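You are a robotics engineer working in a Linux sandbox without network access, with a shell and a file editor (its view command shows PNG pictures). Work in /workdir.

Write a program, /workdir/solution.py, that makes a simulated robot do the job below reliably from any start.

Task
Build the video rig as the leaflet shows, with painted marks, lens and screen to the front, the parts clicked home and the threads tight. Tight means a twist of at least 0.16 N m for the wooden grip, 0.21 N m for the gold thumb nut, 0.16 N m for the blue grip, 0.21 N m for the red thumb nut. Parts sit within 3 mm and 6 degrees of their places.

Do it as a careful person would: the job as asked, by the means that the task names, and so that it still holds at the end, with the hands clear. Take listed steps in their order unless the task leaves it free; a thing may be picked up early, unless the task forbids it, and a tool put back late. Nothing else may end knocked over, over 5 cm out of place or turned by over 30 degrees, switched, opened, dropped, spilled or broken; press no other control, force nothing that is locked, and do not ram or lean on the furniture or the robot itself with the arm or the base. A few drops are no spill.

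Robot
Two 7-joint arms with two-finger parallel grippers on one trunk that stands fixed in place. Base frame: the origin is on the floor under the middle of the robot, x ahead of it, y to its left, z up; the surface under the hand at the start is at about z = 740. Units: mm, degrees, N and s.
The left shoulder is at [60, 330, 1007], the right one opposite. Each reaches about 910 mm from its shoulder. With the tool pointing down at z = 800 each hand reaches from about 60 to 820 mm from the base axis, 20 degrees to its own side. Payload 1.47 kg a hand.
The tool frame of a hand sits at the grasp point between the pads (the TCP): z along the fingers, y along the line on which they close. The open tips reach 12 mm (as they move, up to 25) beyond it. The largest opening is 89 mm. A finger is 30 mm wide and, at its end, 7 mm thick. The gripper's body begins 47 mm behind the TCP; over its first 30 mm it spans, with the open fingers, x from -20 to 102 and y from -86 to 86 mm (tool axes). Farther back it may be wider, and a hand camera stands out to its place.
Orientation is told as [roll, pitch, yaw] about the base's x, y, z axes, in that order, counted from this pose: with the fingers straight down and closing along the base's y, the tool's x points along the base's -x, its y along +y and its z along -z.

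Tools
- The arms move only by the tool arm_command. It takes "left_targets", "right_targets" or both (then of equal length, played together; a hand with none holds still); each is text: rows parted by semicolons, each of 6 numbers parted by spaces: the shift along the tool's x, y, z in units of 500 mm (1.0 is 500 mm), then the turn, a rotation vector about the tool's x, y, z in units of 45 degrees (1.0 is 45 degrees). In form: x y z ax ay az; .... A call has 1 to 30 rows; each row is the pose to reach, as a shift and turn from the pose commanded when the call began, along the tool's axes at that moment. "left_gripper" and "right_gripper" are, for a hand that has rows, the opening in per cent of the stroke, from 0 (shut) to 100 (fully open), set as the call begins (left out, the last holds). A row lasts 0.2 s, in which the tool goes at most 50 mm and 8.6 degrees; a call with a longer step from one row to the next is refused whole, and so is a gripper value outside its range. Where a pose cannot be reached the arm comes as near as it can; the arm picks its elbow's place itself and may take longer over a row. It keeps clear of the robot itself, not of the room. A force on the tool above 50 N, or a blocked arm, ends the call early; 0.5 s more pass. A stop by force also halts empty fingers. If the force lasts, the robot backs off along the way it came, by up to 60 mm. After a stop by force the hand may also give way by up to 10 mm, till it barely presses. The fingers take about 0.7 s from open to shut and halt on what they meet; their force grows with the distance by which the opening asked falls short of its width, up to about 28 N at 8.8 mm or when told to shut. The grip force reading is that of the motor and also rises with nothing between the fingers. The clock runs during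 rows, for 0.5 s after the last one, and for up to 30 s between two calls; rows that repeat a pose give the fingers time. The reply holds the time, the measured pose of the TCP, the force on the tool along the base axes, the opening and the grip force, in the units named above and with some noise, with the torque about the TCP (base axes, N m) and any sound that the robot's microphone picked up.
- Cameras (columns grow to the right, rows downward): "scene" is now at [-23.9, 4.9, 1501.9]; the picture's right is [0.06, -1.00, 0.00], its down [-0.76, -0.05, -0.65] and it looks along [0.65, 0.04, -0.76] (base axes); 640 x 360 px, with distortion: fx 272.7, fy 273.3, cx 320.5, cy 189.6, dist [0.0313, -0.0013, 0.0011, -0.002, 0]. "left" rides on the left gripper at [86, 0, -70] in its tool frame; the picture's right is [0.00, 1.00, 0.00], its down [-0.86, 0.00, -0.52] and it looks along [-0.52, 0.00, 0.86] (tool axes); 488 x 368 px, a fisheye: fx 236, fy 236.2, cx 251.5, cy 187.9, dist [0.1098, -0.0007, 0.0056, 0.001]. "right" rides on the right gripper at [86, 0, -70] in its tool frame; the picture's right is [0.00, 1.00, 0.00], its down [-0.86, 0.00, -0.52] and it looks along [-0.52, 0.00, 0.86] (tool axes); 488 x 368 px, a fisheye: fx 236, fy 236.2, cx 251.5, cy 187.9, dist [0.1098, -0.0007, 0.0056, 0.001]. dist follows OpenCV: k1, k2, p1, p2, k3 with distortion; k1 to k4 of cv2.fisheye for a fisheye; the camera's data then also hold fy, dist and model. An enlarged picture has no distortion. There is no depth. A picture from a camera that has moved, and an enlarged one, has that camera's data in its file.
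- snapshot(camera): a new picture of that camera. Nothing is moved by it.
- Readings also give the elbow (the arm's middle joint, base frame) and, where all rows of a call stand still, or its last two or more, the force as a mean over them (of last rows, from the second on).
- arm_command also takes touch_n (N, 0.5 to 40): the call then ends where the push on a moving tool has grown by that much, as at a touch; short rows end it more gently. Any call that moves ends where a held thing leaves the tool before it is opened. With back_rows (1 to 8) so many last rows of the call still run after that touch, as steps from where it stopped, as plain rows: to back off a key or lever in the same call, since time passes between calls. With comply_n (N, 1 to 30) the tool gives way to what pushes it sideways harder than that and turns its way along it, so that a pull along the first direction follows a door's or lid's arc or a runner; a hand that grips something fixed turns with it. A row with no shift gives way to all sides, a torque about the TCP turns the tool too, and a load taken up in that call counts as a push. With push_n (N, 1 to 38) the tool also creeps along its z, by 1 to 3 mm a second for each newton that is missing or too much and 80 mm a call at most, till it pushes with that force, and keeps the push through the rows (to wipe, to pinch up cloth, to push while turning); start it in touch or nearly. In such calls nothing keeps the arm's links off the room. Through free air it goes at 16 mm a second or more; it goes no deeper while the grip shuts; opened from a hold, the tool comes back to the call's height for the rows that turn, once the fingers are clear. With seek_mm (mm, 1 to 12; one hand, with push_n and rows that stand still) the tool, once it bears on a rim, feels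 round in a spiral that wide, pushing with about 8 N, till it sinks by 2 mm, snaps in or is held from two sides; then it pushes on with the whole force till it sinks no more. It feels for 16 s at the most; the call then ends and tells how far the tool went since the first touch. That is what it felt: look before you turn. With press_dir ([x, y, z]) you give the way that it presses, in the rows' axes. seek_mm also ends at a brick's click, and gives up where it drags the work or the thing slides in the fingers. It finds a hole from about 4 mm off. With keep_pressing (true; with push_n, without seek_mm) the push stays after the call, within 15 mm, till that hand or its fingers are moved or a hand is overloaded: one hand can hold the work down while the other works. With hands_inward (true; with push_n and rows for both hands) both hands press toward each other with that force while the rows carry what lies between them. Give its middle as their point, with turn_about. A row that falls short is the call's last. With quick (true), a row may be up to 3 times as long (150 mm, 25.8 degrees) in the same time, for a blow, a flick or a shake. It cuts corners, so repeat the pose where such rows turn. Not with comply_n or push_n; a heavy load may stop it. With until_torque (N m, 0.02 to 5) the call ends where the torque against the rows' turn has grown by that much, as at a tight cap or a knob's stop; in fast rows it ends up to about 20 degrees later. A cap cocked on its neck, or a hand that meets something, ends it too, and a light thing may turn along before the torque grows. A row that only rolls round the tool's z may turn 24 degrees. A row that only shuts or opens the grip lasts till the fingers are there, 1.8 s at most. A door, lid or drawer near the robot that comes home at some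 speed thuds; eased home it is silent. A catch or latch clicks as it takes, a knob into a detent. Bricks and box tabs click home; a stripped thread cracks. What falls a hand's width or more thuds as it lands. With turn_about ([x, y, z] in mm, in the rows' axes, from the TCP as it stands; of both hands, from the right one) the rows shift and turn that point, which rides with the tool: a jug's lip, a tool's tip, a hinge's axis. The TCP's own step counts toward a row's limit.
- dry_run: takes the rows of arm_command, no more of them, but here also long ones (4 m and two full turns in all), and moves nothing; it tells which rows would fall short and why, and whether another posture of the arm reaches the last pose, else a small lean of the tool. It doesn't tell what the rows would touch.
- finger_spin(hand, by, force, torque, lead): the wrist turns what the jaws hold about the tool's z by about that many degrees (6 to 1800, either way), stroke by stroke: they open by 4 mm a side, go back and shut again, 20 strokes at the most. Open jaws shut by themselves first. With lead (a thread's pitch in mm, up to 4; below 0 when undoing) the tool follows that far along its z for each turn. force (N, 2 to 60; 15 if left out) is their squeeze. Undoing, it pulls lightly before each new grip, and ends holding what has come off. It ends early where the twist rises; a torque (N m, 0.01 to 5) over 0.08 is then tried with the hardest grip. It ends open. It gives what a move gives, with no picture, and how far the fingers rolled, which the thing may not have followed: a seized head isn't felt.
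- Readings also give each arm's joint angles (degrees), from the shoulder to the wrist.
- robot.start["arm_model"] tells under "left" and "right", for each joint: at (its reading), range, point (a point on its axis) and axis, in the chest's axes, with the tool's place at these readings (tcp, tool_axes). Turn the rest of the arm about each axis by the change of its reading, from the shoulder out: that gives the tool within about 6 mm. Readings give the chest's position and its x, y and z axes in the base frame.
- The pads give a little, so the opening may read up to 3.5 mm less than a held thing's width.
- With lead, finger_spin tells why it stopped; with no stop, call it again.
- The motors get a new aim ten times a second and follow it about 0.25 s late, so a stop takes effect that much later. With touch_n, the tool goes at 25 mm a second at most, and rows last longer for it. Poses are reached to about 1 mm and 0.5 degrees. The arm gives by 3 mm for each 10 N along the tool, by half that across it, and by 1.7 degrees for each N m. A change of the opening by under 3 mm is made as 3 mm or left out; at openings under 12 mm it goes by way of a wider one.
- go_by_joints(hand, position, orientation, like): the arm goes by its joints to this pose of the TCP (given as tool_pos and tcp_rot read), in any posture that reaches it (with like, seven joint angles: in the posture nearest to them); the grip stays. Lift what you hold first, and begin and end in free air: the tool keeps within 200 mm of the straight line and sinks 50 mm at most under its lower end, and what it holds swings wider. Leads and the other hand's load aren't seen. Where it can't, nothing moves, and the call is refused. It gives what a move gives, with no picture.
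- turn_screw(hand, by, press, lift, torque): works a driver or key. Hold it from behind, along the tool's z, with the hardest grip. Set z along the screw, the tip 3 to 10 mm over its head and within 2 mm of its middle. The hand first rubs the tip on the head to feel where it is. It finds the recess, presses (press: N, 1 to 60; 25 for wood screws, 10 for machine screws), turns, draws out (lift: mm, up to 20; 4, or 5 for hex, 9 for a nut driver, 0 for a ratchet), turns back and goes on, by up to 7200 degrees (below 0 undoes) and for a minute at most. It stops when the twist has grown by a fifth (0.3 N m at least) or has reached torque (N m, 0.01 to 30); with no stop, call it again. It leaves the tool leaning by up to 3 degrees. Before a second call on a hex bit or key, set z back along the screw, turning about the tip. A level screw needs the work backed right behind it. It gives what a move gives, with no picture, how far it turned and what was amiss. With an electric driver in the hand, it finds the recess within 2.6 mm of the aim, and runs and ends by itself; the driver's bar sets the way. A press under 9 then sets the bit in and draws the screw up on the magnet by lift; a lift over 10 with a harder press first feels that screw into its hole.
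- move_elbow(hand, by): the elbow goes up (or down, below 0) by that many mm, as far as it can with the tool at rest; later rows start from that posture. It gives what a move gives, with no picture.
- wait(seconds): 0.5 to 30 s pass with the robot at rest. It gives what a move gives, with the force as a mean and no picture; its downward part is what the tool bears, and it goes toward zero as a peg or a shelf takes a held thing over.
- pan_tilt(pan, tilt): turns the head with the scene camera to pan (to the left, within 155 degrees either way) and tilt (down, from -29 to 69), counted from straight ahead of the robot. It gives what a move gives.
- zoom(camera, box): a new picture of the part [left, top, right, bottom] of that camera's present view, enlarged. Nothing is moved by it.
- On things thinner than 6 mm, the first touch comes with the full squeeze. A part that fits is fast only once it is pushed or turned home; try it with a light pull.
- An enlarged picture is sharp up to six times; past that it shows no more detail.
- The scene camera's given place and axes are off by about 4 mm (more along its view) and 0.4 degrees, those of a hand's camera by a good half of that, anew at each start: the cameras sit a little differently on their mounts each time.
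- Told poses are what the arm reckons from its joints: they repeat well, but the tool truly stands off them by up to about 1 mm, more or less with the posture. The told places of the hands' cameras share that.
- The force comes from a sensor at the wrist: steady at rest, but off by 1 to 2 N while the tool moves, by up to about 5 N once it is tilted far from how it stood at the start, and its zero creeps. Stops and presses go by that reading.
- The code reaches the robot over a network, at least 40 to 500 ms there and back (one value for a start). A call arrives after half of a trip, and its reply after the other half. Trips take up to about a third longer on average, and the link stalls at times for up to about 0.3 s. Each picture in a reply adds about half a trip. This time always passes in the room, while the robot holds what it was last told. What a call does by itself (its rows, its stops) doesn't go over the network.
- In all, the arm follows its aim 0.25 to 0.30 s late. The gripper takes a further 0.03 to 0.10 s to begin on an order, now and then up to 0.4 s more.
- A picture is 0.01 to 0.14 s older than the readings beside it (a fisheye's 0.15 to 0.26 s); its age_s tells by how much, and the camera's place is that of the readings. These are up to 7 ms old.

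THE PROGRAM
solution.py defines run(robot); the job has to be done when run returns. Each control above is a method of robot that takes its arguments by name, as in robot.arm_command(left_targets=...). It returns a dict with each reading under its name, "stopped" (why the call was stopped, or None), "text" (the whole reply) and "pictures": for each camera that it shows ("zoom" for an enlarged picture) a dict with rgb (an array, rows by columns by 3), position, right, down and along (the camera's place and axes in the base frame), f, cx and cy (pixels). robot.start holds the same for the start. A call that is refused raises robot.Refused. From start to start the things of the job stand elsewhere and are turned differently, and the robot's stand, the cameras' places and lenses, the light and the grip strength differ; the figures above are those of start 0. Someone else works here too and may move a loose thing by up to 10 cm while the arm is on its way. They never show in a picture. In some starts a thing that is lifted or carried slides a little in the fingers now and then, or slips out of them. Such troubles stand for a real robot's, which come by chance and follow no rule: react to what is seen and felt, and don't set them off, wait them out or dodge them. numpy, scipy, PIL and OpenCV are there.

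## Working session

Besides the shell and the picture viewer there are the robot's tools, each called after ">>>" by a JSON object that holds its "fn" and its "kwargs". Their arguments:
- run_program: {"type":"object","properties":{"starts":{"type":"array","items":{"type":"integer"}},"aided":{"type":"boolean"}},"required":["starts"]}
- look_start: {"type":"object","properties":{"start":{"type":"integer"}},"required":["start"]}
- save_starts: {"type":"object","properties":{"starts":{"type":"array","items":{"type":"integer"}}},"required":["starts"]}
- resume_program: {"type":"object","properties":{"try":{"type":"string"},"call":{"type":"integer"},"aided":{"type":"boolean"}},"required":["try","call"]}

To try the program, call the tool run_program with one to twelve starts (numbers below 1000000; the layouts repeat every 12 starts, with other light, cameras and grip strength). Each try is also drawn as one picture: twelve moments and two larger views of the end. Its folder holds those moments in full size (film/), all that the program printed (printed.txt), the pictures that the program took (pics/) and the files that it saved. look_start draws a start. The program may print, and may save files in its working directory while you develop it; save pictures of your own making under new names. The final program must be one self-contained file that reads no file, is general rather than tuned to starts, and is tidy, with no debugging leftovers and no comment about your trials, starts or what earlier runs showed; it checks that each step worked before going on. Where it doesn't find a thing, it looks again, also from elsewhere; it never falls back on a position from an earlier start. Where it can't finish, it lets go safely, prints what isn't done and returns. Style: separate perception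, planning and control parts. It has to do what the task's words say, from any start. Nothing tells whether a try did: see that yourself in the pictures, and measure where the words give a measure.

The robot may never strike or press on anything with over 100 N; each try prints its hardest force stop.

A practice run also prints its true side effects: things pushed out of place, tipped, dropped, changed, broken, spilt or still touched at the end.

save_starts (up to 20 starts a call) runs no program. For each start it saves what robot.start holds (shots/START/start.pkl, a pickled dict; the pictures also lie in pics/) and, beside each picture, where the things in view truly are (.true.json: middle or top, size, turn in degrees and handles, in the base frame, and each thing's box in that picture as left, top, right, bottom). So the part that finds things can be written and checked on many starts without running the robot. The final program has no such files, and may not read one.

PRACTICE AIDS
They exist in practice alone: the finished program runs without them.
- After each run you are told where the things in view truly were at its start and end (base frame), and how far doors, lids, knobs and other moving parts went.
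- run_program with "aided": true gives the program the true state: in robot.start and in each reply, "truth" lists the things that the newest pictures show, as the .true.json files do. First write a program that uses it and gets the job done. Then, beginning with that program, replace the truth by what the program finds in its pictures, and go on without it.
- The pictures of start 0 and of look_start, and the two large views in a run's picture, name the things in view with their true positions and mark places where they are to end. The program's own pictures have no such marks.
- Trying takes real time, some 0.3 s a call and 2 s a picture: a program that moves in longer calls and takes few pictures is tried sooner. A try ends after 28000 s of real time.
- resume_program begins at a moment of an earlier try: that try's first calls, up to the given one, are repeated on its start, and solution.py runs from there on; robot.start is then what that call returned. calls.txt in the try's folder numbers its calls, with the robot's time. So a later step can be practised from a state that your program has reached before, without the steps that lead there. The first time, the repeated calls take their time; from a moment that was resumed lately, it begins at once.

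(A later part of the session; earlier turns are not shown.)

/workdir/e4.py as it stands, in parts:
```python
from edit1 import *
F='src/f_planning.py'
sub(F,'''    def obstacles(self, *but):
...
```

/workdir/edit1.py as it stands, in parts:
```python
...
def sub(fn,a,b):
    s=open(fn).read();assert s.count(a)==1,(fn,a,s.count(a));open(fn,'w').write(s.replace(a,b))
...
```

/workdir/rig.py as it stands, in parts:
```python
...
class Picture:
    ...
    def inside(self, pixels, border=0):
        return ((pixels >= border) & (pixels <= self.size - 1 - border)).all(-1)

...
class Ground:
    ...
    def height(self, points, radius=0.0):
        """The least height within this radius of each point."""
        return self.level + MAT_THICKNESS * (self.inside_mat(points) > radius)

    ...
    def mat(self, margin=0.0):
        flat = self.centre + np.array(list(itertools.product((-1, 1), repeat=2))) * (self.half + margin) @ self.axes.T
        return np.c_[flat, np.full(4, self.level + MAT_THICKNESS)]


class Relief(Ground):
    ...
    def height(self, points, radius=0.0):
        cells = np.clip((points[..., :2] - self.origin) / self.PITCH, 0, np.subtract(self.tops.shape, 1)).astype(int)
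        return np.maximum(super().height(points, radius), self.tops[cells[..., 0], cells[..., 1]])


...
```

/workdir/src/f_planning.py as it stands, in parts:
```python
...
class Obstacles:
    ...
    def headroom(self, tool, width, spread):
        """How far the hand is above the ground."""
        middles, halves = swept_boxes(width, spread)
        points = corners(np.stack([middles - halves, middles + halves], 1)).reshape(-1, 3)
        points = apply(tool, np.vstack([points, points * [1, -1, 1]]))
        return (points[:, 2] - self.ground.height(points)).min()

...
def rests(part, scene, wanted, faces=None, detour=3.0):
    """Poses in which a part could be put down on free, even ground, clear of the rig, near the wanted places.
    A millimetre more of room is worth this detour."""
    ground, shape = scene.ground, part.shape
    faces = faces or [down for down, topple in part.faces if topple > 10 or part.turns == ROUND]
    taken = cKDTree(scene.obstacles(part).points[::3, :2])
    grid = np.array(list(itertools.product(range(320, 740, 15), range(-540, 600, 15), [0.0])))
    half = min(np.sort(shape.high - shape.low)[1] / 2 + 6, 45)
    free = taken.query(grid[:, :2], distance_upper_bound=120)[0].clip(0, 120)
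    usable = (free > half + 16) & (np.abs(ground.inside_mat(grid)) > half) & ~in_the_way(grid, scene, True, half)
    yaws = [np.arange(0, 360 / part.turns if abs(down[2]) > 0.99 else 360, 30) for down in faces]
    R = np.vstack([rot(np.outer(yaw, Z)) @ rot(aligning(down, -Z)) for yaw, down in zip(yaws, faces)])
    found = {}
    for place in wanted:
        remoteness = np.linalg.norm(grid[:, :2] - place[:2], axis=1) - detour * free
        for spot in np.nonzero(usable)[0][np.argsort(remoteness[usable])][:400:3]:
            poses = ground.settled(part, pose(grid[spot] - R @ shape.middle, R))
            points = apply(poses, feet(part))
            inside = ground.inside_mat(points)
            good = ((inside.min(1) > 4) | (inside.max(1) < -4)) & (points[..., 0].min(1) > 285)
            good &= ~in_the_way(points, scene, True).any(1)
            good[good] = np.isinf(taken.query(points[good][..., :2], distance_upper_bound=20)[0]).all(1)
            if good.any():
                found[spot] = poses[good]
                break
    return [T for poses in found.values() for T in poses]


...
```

```bash
cd /workdir && cat > /tmp/e.py <<'E'
from edit1 import *
sub('src/f_planning.py','''        """How far the hand is above the ground."""''','''        """How far the hand is above the ground, with a margin round the mat."""''')
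sub('src/f_planning.py','return (points[:, 2] - self.ground.height(points)).min()','return (points[:, 2] - self.ground.height(points, -4.0)).min()')
sub('src/f_planning.py','(inside.max(1) < -4))','(inside.max(1) < -20))')
E
PYTHONPATH=. python3 /tmp/e.py && python3 build.py && sed -n 280,336p src/h_job.py && cat devrun.py && cat stub.py && cat lg.sh
```

```text
3357 lines

    def hand_over(self, transfer):
        """Passes the held part to the other hand, which is to make this transfer."""
        hands, giver, grasp = self.hands, self.hands.grip, transfer.grasp
        radius = giver.load.part.shape.radius + 25
        hands.travel(giver.hand, transfer.source @ inv(giver.load.pose))
        self.look_in_hand(hands.held().middle, radius)
        hands.reach(transfer.hand, backed(hands.held().pose @ grasp.pose, STANDOFF), grasp.width + transfer.spread)
        guess, _ = self.look_in_hand(hands.held().middle, radius, transfer.hand)
        if guess.support < 0.4 or hands_apart(np.eye(4), giver.grasp.width, giver.load.pose @ grasp.pose, grasp.width) < 0:
            raise Trouble("the other hand cannot take it as it lies")
        hands.take_over(transfer.hand, grasp)

    def persist(self, step, tries):
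        """Repeats a step till it tells that it is done, clearing up after each trouble."""
        trouble, dead_ends = Trouble("it took too many moves"), 0
        for _ in range(tries):
            calls = self.arms.calls
            try:
                if self.hands.grip:
                    self.get_rid()
                if step():
                    return
            except Trouble as latest:
                trouble = latest
                self.recover(trouble)
                dead_ends += 2 * isinstance(trouble, Blocked) or self.arms.calls == calls
                if dead_ends > 9:
                    break
        raise trouble

    def recover(self, trouble):
        """Gets the hands free and empty, and finds what has gone astray."""
        hands, scene = self.hands, self.scene
        for _ in range(3):
            with suppress(Trouble):
                if hands.grip:
                    idle = OTHER[hands.grip.hand]
                    if not hands.is_parked(idle):
                        hands.withdraw(idle, STANDOFF)
                    self.get_rid()
                for hand in HANDS:
                    if scene.obstacles().room(hand, self.arms.tool(hand), self.arms.opening(hand)) < 12:
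                        hands.withdraw(hand)
                break
        with suppress(Trouble):
            if isinstance(trouble, RigMoved):
                self.search_rig()
            for part in list(scene.lost) if isinstance(trouble, Slipped) else ():
                self.search(part)

    def get_rid(self):
        """Puts down what is held; if it is caught in the rig, it is left there."""
        hands, part = self.hands, self.hands.grip.load.part
        parent = self.scene.rig.get(PARTS[part.parent])
        beside, height, _ = misfit(hands.held(), self.scene.seat(part)) if parent else (np.inf, 0, 0)
        if hands.lift(max(part.entry + 20 - height, 10) if beside < 15 else 15):
"""dev wrapper: logging, checkpoints, overlays. solution.py = `from devrun import run`"""
import sys,os,pickle,time,traceback,types,io
sys.path.insert(0,'/workdir')
import rig
from rig import *
import dd
CFG={};exec(open('/workdir/dev.cfg').read(),CFG)
LOG=open('log.txt','w',buffering=1)
def f1(v):return '('+' '.join('%.1f'%x for x in np.ravel(v))+')'
class St:n=0;t=0;truth={};builder=None;depth=0;short=[];z0=None
def log(*a):print(St.n,*a,file=LOG)
class Proxy:
    def __init__(s,r):s.r=r;s.start=r.start;s.Refused=r.Refused
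    def __getattr__(s,name):
        def f(**k):
            try:r=getattr(s.r,name)(**k)
            except s.r.Refused as e:St.n+=1;log('  REFUSED',name,e);raise
            St.n+=1
            for t in r.get('truth',[]) or []:St.truth[t['name']]=t
            if name in('zoom','snapshot'):return r
            if name=='dry_run':
                if 'short' in r['text']:log('  DRY',r['text'][:200],[f1(St.last[h+'_joint angles']) for h in HANDS if h+'_targets' in k])
                return r
            St.last=r
            St.t=r.get('t',St.t)
            hs=[h for h in HANDS if h+'_targets' in k or k.get('hand')==h]
            o={a:(round(b,1) if isinstance(b,float) else b) for a,b in k.items() if not a.endswith('targets') and a not in('hand','comply_n','position','orientation','like','press_dir')}
            keys=('t:','left_','right_','chest','head ')
            ex=[re.sub(r'stopped in row (\d+).*by as much.*',r'touch\1',x)[:110] for x in r['text'].split('\n') if x and not x.startswith(keys) and 'joints allow' not in x]
            for h in hs:log('  ',h[0],name[:4] if name!='arm_command' else 'r%d'%(k[h+'_targets'].count(';')+1),' '.join('%s=%s'%(a.replace(h+'_',''),b) for a,b in o.items()),f1(r[h+'_tool_pos']) if St.z0 is None else '@'+f1(r[h+'_tool_pos']-St.z0),f1(r[h+'_tcp_rot']),'F',f1(r[h+'_contact_force']),'T'+' '.join('%.2f'%x for x in r[h+'_ft_torque']) if 'push_n' in k or name=='finger_spin' else '','w',r[h+'_gripper_width'],*ex)
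            return r
        return f
class Pk(pickle.Pickler):
    def persistent_id(s,o):
        if isinstance(o,Part) and (o.name in PARTS or o is LEAFLET):return o.name
        if isinstance(o,Proxy):return '@robot'
def dump(o,fn):
    with open(fn,'wb') as f:Pk(f).dump(o)
def undump(fn,robot=None):
    class U(pickle.Unpickler):
        def persistent_load(s,n):return robot if n=='@robot' else PARTS.get(n,LEAFLET)
    return U(open(fn,'rb')).load()
def err(t):
    tr=St.truth.get(dd.NM.get(t.part.name,t.part.name))
    if not tr:return ''
    v=apply(t.pose,t.part.shape.vertices);return 'err'+f1((v.min(0)+v.max(0))/2-tr['centre'])
def desc(t):return '%s %s up%s yaw %.0f %s'%(t.part.name[:6],f1(t.middle),'('+' '.join('%.2f'%x for x in t.pose[2,:3])+')',np.degrees(np.arctan2(-t.pose[0,1],t.pose[1,1])),err(t))
def overlay(tag,pics,things):
    ims=[]
    for p in pics[:4]:
        im=dd.draw(p,things,im=(255*(p.rgb/255.)**.65).astype(np.uint8));im=dd.up(p,im) if p.camera!='scene' else im
        c=np.zeros((488,im.shape[1],3),np.uint8);c[:min(488,im.shape[0])]=im[:488];ims.append(c)
    os.makedirs('ov',exist_ok=True);cv2.imwrite('ov/%04d_%s.jpg'%(St.n,tag),np.hstack(ims)[...,::-1])
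def wrap(owner,name,after=None,before=None):
    f=getattr(owner,name)
    def g(*a,**k):
        if before:before(*a,**k)
        t=time.process_time()
        try:r=f(*a,**k)
        except Trouble as e:
            St.z0=None
            if not getattr(e,'told',0):e.told=1;log('TROUBLE in',name,':',e);St.short.append('%d %s:%s'%(St.n,name,str(e)[:60]))
            raise
        if after:after(r,*a,**k)
        return r
    setattr(owner,name,g)
def _gs(s):return {k:v for k,v in s.__dict__.items() if k!='smooth'}
Picture.__getstate__=_gs
def bare(x):return [bare(y) for y in x] if isinstance(x,list) else Thing(x.part,x.pose) if isinstance(x,Thing) else x
def keep(tag,*o):
    if CFG.get('keep'):
        os.makedirs('k',exist_ok=True)
        dump(bare(list(o))+[St.truth.get(dd.NM.get(o[0].part.name,o[0].part.name))],'k/%04d_%s.pkl'%(St.n,tag))
def a_recheck(r,thing,views,earlier,ground,others):
    pics=[v.picture for v in views]
    log(' recheck',desc(r) if r else 'NONE','moved'+f1(gap(r.pose@r.part.spins@pose(r.part.shape.middle),thing.pose@pose(r.part.shape.middle))[0].min()) +' v%d/%d'%(len(r.pictures),len(earlier)) if r else '');overlay('look',pics,[r or thing]);keep('look',thing,pics,ground,others,[v.picture for v in earlier])
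wrap(rig,'recheck',a_recheck)
def a_facing(r,thing,views,others):
    if thing.part.mark:log(' facing',f1([mark_shown(Thing(thing.part,thing.pose@T),views,others) for T in thing.part.twins]),r[1])
wrap(rig,'facing',a_facing)
def a_inhand(g,thing,tool,views,others):
    a,b=inv(tool)@thing.pose,inv(tool)@g.pose;m=thing.part.shape.middle
    log(' inhand sup %.2f seen %.0f'%(g.support,g.seen),'d',f1(apply(b,m)-apply(a,m)),f1(rotvec(b[:3,:3]@a[:3,:3].T)),'doubt',f1(g.doubt),err(g.things[0]));overlay('hand',[v.picture for v in views],g.things);keep('hand',thing,tool,[v.picture for v in views],others)
wrap(rig,'fit_in_hand',a_inhand)
def a_rig(r,scene,pics,others):log(' rig',r,f1(scene.rig[PLATE].pose[:3,3]),'%.1f'%rotvec(scene.rig[PLATE].pose[:3,:3])[2],err(scene.rig[PLATE]))
wrap(rig,'fit_rig',a_rig)
def a_pair(r,held,parent,pics,others):
    nom=parent.pose@pose(held.things[0].part.seat);seats=r@held.things[0].part.spins;S=seats[gap(seats,held.pose)[1].argmin()];d=inv(S)@held.pose
    log(' pair seat-nominal',f1((inv(nom)@r)[:3,3]),f1(rotvec((inv(nom)@r)[:3,:3])),'held-seat',f1(held.pose[:3,3]-S[:3,3]),f1(rotvec(held.pose[:3,:3]@S[:3,:3].T)))
    overlay('pair',pics,held.things+[Thing(parent.part,r@inv(pose(held.things[0].part.seat)))])
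wrap(rig,'fit_pair',a_pair)
def a_plan(tr,thing,scene,shunned,aside):
    part=thing.part
    a,b=tr.source@tr.grasp.pose,tr.target@tr.grasp.pose
    log('PLAN',part.name,tr.hand,'xyz'[np.abs(tr.grasp.pose[:3,1]).argmax()],tr.grasp.width,'lean %.0f/%.0f'%(lean(a),lean(b)),'final' if tr.final else 'HANDOVER' if tr.onward else 'aside '*aside+'to '+f1(tr.target[:3,3]),'cost %.1f'%tr.cost,'centre',f1(tr.grasp.centre))
wrap(rig,'plan_transfer',a_plan)
def b_insert(s,seat,rise,offs):St.z0=(seat@inv(s.grip.load.pose))[:3,3];log(' insert rise',rise,'tool at seat',f1(St.z0))
def a_insert(r,s,seat,rise,offs):St.z0=None;log(' inserted',r,'clicks',s.arms.clicks,'height %.1f'%s.height(seat))
wrap(Hands,'insert',a_insert,b_insert)
def a_seat(g,thing,seat,views,others,*rest):
    log(' atseat',thing.part.name,'sup %.2f col %.2f'%(g.support,colours_shown(g.things[0],views,others)) if g else 'NONE',err(g.things[0]) if g else '',St.truth.get(dd.NM.get(thing.part.name,thing.part.name),{}).get('foot_top_z'));keep('seat',thing,seat,[v.picture for v in views],others)
    if not g:overlay('seat',[v.picture for v in views],[thing])
wrap(rig,'fit_at_seat',a_seat)
wrap(Builder,'look_at_seat',lambda r,s,hand,part:log(' INSPECT',part.name,'fast',part in s.fast,f1(misfit(s.scene.loose[part],r))))
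wrap(Hands,'press_home',lambda r,*a:log(' pressed %.1f'%r,'clicks',a[0].arms.clicks),lambda s,h,tool,f:log(' press at',f1(tool[:3,3])))
for o,ns in((Hands,'go take set_down screw_on engage take_over'),(Builder,'search find_rig aim put_in put_down pick_up recover persist get_rid secure hand_over audit')):
    for n in ns.split():wrap(o,n)
wrap(rig,'colour_areas',lambda r,t,v,o:sys._getframe(2).f_code.co_name=='audit' and log(' audit',t.part.name,f1(r)))
wrap(rig,'plan_drag',lambda r,t,sc:log('PLAN drag',t.part.name,r[0],'lean %.0f'%lean(r[1]),f1(r[2])))
RNG=np.random.default_rng(CFG.get('seed',0));St.drops={}
_follow=Arms.follow
def follow(s,hand,poses,opening=None,rehearse=False,**o):
    g=St.builder and St.builder.hands.grip
    if rehearse and g and g.hand==hand and len(poses)>3:
        i=KIT.index(g.load.part);p=CFG.get('drop',{}).get(i,0)
        if St.drops.get(i,0)<CFG.get('most',1) and RNG.random()<p:
            St.drops[i]=St.drops.get(i,0)+1;k=RNG.integers(0,len(poses)-2)
            if k:_follow(s,hand,poses[:k],None,True)
            log('TROUBLE forced drop',g.load.part.name,f1(St.builder.hands.held().middle))
            _follow(s,hand,poses[k:],g.grasp.width+5);return s.stay(hand,1,g.grasp.width-10)
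    return _follow(s,hand,poses,opening,rehearse,**o)
Arms.follow=follow
class Stop(BaseException):pass
Arms.pressing=0.0
def check(tag):
    if tag in CFG.get('cks',('s','00','03','05','06','09','11','14','16','17','20')):dump((St.builder,St.n),'ck_%s.pkl'%tag)
    0;log('CHECKPOINT',tag,'t %.0f cpu %.0f'%(St.t,time.process_time()))
    if tag==CFG.get('until'):raise Stop()
def run(robot):
    px=Proxy(robot);t0=time.time();globals()['RNG']=np.random.default_rng([CFG.get('seed',0),int(robot.start['left_tool_pos'][0]*10)])
    try:
        if CFG.get('resume') and robot.start.get('t',1)!=0:
            b,St.n=undump(CFG['resume'],px);St.builder=b
            for k,v in Builder(b.arms,b.eyes,b.scene).__dict__.items():b.__dict__.setdefault(k,v)
            b.scene.__dict__.setdefault('lost',{})
        else:
            arms=Arms(px);eyes=Eyes(arms);St.builder=b=Builder(arms,eyes,Survey(arms,eyes).first_look())
            for t in b.scene.things():log('  found',desc(t))
            check('s')
        if 'script' in CFG:CFG['script'](b,globals())
        else:
            if len(b.scene.rig)==1:b.clear_away(False);b.persist(b.draw_plate_near,4)
            for i,part in enumerate(KIT):
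                if part in b.scene.rig or PARTS[part.parent] not in b.scene.rig or i in CFG.get('skip',()):continue
                if part is BAR and not(KIT[9] in b.scene.rig and KIT[10] in b.scene.rig):continue
                check('%02d'%i);log('=====',part.name)
                try:b.build_in(part)
                except Trouble as e:
                    log('FAILED',part.name,e);St.short.append('FAILED '+part.name)
                    if b.hands.grip:raise
            check('20')
            if len(b.scene.rig)>20:log('===== audit');b.build()
            log('HOME',b.finish(),f1(gap(b.scene.rig[PLATE].pose,b.home)))
    except Stop:pass
    except Exception:log(traceback.format_exc());print(traceback.format_exc()[-500:])
    print('built',len(St.builder.scene.rig)-1 if St.builder else None,'calls',St.n,'real %.0f'%(time.time()-t0),'; '.join(x for x in St.short if not x[0].isdigit()),'troubles',sum(x[0].isdigit() for x in St.short))
def true(b,*names,tag=None):
    p=b.eyes.close_up('scene',b.scene.rig[PLATE].middle+60*Z,170)
    for n in names:
        t=St.truth.get(dd.NM.get(n,n));log('TRUE',n,t and {k:v for k,v in t.items() if k not in('name','box')})
    if tag:overlay(tag,[p],[])
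import sys; sys.path.insert(0,'/workdir')
from devrun import run
#!/bin/bash
# lg.sh RUN : the story of a run, without moves
grep -E "PLAN|TROUBLE|=====|FAILED|INSPECT|DRY|REFUSED|HOME|inserted|pressed|NONE|Error" runs/$1/log.txt | cut -c1-${2:-130} | uniq -f1 -c | sed 's/^ *1 //;s/^ *//'
```

>>> {"fn": "run_program", "kwargs": {"starts": [33,35,40,44], "aided": true}}

```text
start 33: the program ran to its end; ended at 2056 s after 967 calls; force stops 0; side effects: none; picture: runs/031_start33/film.png
truly, at the start (base frame, mm): rig base plate middle [690.0, 118.0, 760.0], turned -90.0 degrees; yellow filter middle [774.0, 468.0, 794.0], turned -90.0 degrees; purple filter middle [775.0, 358.0, 794.0], turned -90.0 degrees; lens hood middle [482.0, 388.0, 784.0], turned 77.0 degrees; top bar middle [438.0, 134.0, 757.0], turned -57.0 degrees; white diffuser middle [775.0, -257.0, 779.0], turned -90.0 degrees; release plate middle [595.0, 288.0, 758.0], turned -90.0 degrees; white camera middle [691.0, 354.0, 791.0], turned -74.0 degrees; orange battery middle [522.0, 488.0, 770.0], turned -82.0 degrees; memory card middle [535.0, 368.0, 764.0], turned -90.0 degrees; bubble level middle [364.0, 454.0, 751.0], turned -144.0 degrees; filter holder middle [658.0, 491.0, 774.0], turned 178.0 degrees; wooden grip middle [775.0, -52.0, 821.0], turned -90.0 degrees; gold thumb nut middle [630.0, -47.0, 755.0], turned -90.0 degrees; blue grip middle [682.0, -52.0, 821.0], turned -178.0 degrees; red thumb nut middle [604.0, -121.0, 755.0], turned 84.0 degrees
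truly, at the end (base frame, mm): rig base plate middle [686.0, 118.0, 760.0], turned -90.0 degrees; yellow filter middle [636.0, 118.0, 815.0], turned -90.0 degrees; purple filter middle [654.0, 118.0, 815.0], turned -90.0 degrees; lens hood middle [600.0, 118.0, 812.0], turned -90.0 degrees; top bar middle [730.0, 118.0, 898.0], turned -90.0 degrees; white diffuser middle [713.0, 118.0, 949.0], turned -90.0 degrees; release plate middle [731.0, 118.0, 771.0], turned -90.0 degrees; white camera middle [711.0, 118.0, 818.0], turned -90.0 degrees; orange battery middle [735.0, 155.0, 833.0], turned 90.0 degrees; memory card middle [735.0, 80.0, 837.0], turned -90.0 degrees; bubble level middle [731.0, 118.0, 867.0], turned -179.0 degrees; filter holder middle [637.0, 118.0, 800.0], turned -90.0 degrees; wooden grip middle [731.0, 215.0, 834.0], turned 125.0 degrees; gold thumb nut middle [731.0, 215.0, 904.0], turned 69.0 degrees; blue grip middle [731.0, 21.0, 834.0], turned -80.0 degrees; red thumb nut middle [731.0, 21.0, 904.0], turned -162.0 degrees
built 20 calls 967 real 1907  troubles 2

start 35: the program ran to its end; ended at 3072 s after 1342 calls; force stops 0; side effects: none; picture: runs/031_start35/film.png
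truly, at the start (base frame, mm): rig base plate middle [695.0, 30.0, 760.0], turned -90.0 degrees; yellow filter middle [780.0, 380.0, 794.0], turned -90.0 degrees; purple filter middle [780.0, 270.0, 794.0], turned -90.0 degrees; lens hood middle [482.0, 367.0, 786.0], turned 151.0 degrees; top bar middle [525.0, 30.0, 759.0], turned -90.0 degrees; white diffuser middle [780.0, -345.0, 779.0], turned -90.0 degrees; release plate middle [600.0, 200.0, 758.0], turned -90.0 degrees; white camera middle [670.0, 255.0, 791.0], turned -90.0 degrees; orange battery middle [573.0, 310.0, 755.0], turned 37.0 degrees; memory card middle [540.0, 280.0, 764.0], turned -90.0 degrees; bubble level middle [600.0, 408.0, 759.0], turned -134.0 degrees; filter holder middle [696.0, 436.0, 774.0], turned 110.0 degrees; wooden grip middle [780.0, -140.0, 821.0], turned -90.0 degrees; gold thumb nut middle [635.0, -135.0, 755.0], turned -90.0 degrees; blue grip middle [694.0, -165.0, 763.0], turned 94.0 degrees; red thumb nut middle [514.0, -248.0, 755.0], turned -158.0 degrees
truly, at the end (base frame, mm): rig base plate middle [692.0, 32.0, 760.0], turned -90.0 degrees; yellow filter middle [641.0, 32.0, 815.0], turned -90.0 degrees; purple filter middle [659.0, 31.0, 815.0], turned -90.0 degrees; lens hood middle [606.0, 32.0, 812.0], turned -90.0 degrees; top bar middle [738.0, 31.0, 898.0], turned -90.0 degrees; white diffuser middle [721.0, 31.0, 949.0], turned -90.0 degrees; release plate middle [737.0, 32.0, 771.0], turned -90.0 degrees; white camera middle [717.0, 32.0, 818.0], turned -90.0 degrees; orange battery middle [740.0, 69.0, 833.0], turned 91.0 degrees; memory card middle [741.0, -6.0, 837.0], turned -90.0 degrees; bubble level middle [737.0, 32.0, 867.0], turned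 -180.0 degrees; filter holder middle [643.0, 31.0, 800.0], turned -90.0 degrees; wooden grip middle [736.0, 129.0, 834.0], turned 16.0 degrees; gold thumb nut middle [736.0, 129.0, 904.0], turned 161.0 degrees; blue grip middle [737.0, -65.0, 834.0], turned -154.0 degrees; red thumb nut middle [737.0, -65.0, 904.0], turned -87.0 degrees
built 20 calls 1342 real 2736  troubles 10

start 40: the program ran to its end; ended at 2376 s after 1087 calls; force stops 0; side effects: none; picture: runs/031_start40/film.png
truly, at the start (base frame, mm): rig base plate middle [695.0, -20.0, 760.0], turned -90.0 degrees; yellow filter middle [780.0, 330.0, 794.0], turned -90.0 degrees; purple filter middle [780.0, 220.0, 794.0], turned -90.0 degrees; lens hood middle [353.0, 284.0, 760.0], turned -28.0 degrees; top bar middle [525.0, -20.0, 759.0], turned -90.0 degrees; white diffuser middle [780.0, -395.0, 779.0], turned -90.0 degrees; release plate middle [600.0, 150.0, 758.0], turned -90.0 degrees; white camera middle [670.0, 205.0, 791.0], turned -90.0 degrees; orange battery middle [390.0, 215.0, 747.0], turned -133.0 degrees; memory card middle [540.0, 230.0, 764.0], turned -90.0 degrees; bubble level middle [626.0, 333.0, 759.0], turned 46.0 degrees; filter holder middle [719.0, 319.0, 774.0], turned -112.0 degrees; wooden grip middle [692.0, -233.0, 763.0], turned -160.0 degrees; gold thumb nut middle [629.0, -447.0, 752.0], turned -39.0 degrees; blue grip middle [764.0, -206.0, 763.0], turned 75.0 degrees; red thumb nut middle [502.0, -266.0, 755.0], turned -112.0 degrees
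truly, at the end (base frame, mm): rig base plate middle [691.0, -19.0, 760.0], turned -90.0 degrees; yellow filter middle [641.0, -19.0, 815.0], turned -90.0 degrees; purple filter middle [659.0, -20.0, 815.0], turned -90.0 degrees; lens hood middle [605.0, -20.0, 812.0], turned -90.0 degrees; top bar middle [736.0, -18.0, 898.0], turned -89.0 degrees; white diffuser middle [719.0, -18.0, 949.0], turned -89.0 degrees; release plate middle [736.0, -19.0, 771.0], turned -90.0 degrees; white camera middle [716.0, -19.0, 818.0], turned -89.0 degrees; orange battery middle [739.0, 18.0, 833.0], turned -89.0 degrees; memory card middle [740.0, -57.0, 837.0], turned -89.0 degrees; bubble level middle [736.0, -19.0, 867.0], turned 1.0 degrees; filter holder middle [642.0, -19.0, 800.0], turned -90.0 degrees; wooden grip middle [735.0, 78.0, 834.0], turned -146.0 degrees; gold thumb nut middle [735.0, 78.0, 904.0], turned 127.0 degrees; blue grip middle [736.0, -116.0, 834.0], turned -168.0 degrees; red thumb nut middle [736.0, -116.0, 904.0], turned -81.0 degrees
built 20 calls 1087 real 2091  troubles 2

start 44: the program ran to its end; ended at 2431 s after 1110 calls; force stops 0; side effects: none; picture: runs/031_start44/film.png
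truly, at the start (base frame, mm): rig base plate middle [695.0, 30.0, 760.0], turned -90.0 degrees; yellow filter middle [780.0, 380.0, 794.0], turned -90.0 degrees; purple filter middle [780.0, 270.0, 794.0], turned -90.0 degrees; lens hood middle [600.0, 404.0, 788.0], turned -114.0 degrees; top bar middle [472.0, 66.0, 758.0], turned -70.0 degrees; white diffuser middle [780.0, -345.0, 779.0], turned -90.0 degrees; release plate middle [600.0, 200.0, 758.0], turned -90.0 degrees; white camera middle [715.0, 252.0, 791.0], turned -90.0 degrees; orange battery middle [486.0, 425.0, 753.0], turned 106.0 degrees; memory card middle [540.0, 280.0, 764.0], turned -90.0 degrees; bubble level middle [426.0, 352.0, 751.0], turned 108.0 degrees; filter holder middle [677.0, 451.0, 772.0], turned -81.0 degrees; wooden grip middle [710.0, -191.0, 763.0], turned -101.0 degrees; gold thumb nut middle [646.0, -399.0, 749.0], turned 126.0 degrees; blue grip middle [767.0, -160.0, 763.0], turned -123.0 degrees; red thumb nut middle [549.0, -337.0, 755.0], turned 77.0 degrees
truly, at the end (base frame, mm): rig base plate middle [690.0, 30.0, 760.0], turned -90.0 degrees; yellow filter middle [640.0, 31.0, 815.0], turned -90.0 degrees; purple filter middle [658.0, 31.0, 815.0], turned -90.0 degrees; lens hood middle [605.0, 31.0, 812.0], turned -90.0 degrees; top bar middle [735.0, 29.0, 898.0], turned -91.0 degrees; white diffuser middle [718.0, 30.0, 949.0], turned -90.0 degrees; release plate middle [735.0, 30.0, 771.0], turned -91.0 degrees; white camera middle [715.0, 30.0, 818.0], turned -90.0 degrees; orange battery middle [740.0, 67.0, 833.0], turned -90.0 degrees; memory card middle [739.0, -8.0, 837.0], turned -90.0 degrees; bubble level middle [735.0, 30.0, 867.0], turned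 180.0 degrees; filter holder middle [641.0, 31.0, 800.0], turned -90.0 degrees; wooden grip middle [736.0, 127.0, 834.0], turned -150.0 degrees; gold thumb nut middle [736.0, 127.0, 904.0], turned 168.0 degrees; blue grip middle [735.0, -67.0, 834.0], turned -34.0 degrees; red thumb nut middle [735.0, -67.0, 904.0], turned -130.0 degrees
built 20 calls 1110 real 2093  troubles 2
```

```bash
cd /workdir && grep -n -i "batter" -B1 -A6 src/b_parts.py | head -80
```

```text
230-    Part("camera", camera_model(), "release plate", (0, 0, 14), 5, press=(1, 0, 86)),
231:    Part("orange battery", card_model(ORANGE, "orange"), "camera", (4, 37, 35.7), 29.3,
232-         turns=2, press=(0, 0, 44), mark=label(ORANGE)),
233-    Part("bubble level", level_model(), "camera", (1, 0, 80), 6, turns=4, press=(0, 0, 22)),
234-    Part("memory card", card_model(CARD, "blue"), "camera", (4, -38, 44.7), 20.3,
235-         turns=2, press=(0, 0, 32), mark=label(CARD)),
236-    Part("purple filter", filter_model("purple"), "filter holder", (17, 0, 8), 70, "slide", turns=2, press=(0, 0, 92)),
237-    Part("yellow filter", filter_model("yellow"), "filter holder", (-0.8, 0, 8), 70, "slide", turns=2, press=(0, 0, 92)),
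--
252-         turns=2, press=(0, 0, 62)),
253:    Part("teal battery", card_model(TEAL, "teal"), "LED light", (4, 0, 33.6), 34,
254-         turns=2, press=(0, 0, 48), mark=label(TEAL)),
255-    Part("microphone", mic_model(), "mic mount", (0, 0, 21.8), 6.6, press=(0, 0, 26),
256-         tender=[(0, -63.1), (1, 14.9), (2, 31.8)]),
257-]
258-PARTS = {part.name: part for part in [PLATE] + KIT}
259-BAR = PARTS["top bar"]
```

```bash
cd /workdir && for s in 33 35 40 44; do echo == $s; grep -E "TROUBLE|FAILED|REFUSED|HOME|=====" runs/031_start$s/log.txt | grep -B1 -E "TROUBLE|FAILED|REFUSED|HOME" | grep -v "^--" | cut -c1-150; done
```

```text
== 33
439 ===== blue grip
452 TROUBLE in go : it slipped out of the fingers
695 ===== LED light
705 TROUBLE in go : it slipped out of the fingers
929 ===== audit
967 HOME True (4.0 0.1)
== 35
227 ===== orange battery
242 TROUBLE in go : it slipped out of the fingers
749 ===== LED light
761 TROUBLE in go : it slipped out of the fingers
917 ===== teal battery
935 TROUBLE in take : the fingers met something on their way in
950 TROUBLE in go : there is no clear way for the hand
951 TROUBLE in go : there is no clear way for the hand
1013 ===== microphone
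1104 TROUBLE in take : it is caught on something
1163 TROUBLE in take : it is caught on something
1188 TROUBLE in take : it is caught on something
1215 TROUBLE in take : it is caught on something
1266 TROUBLE in take : it is caught on something
1304 ===== audit
1342 HOME True (4.4 0.3)
== 40
144 ===== release plate
157 TROUBLE in take : the fingers did not find it as thick as it is
929 ===== teal battery
958 TROUBLE in take : the fingers met something on their way in
1048 ===== audit
1087 HOME True (4.4 0.3)
== 44
232 ===== orange battery
265 TROUBLE in go : it slipped out of the fingers
329 TROUBLE in go : it slipped out of the fingers
1072 ===== audit
1110 HOME True (4.2 0.5)
```

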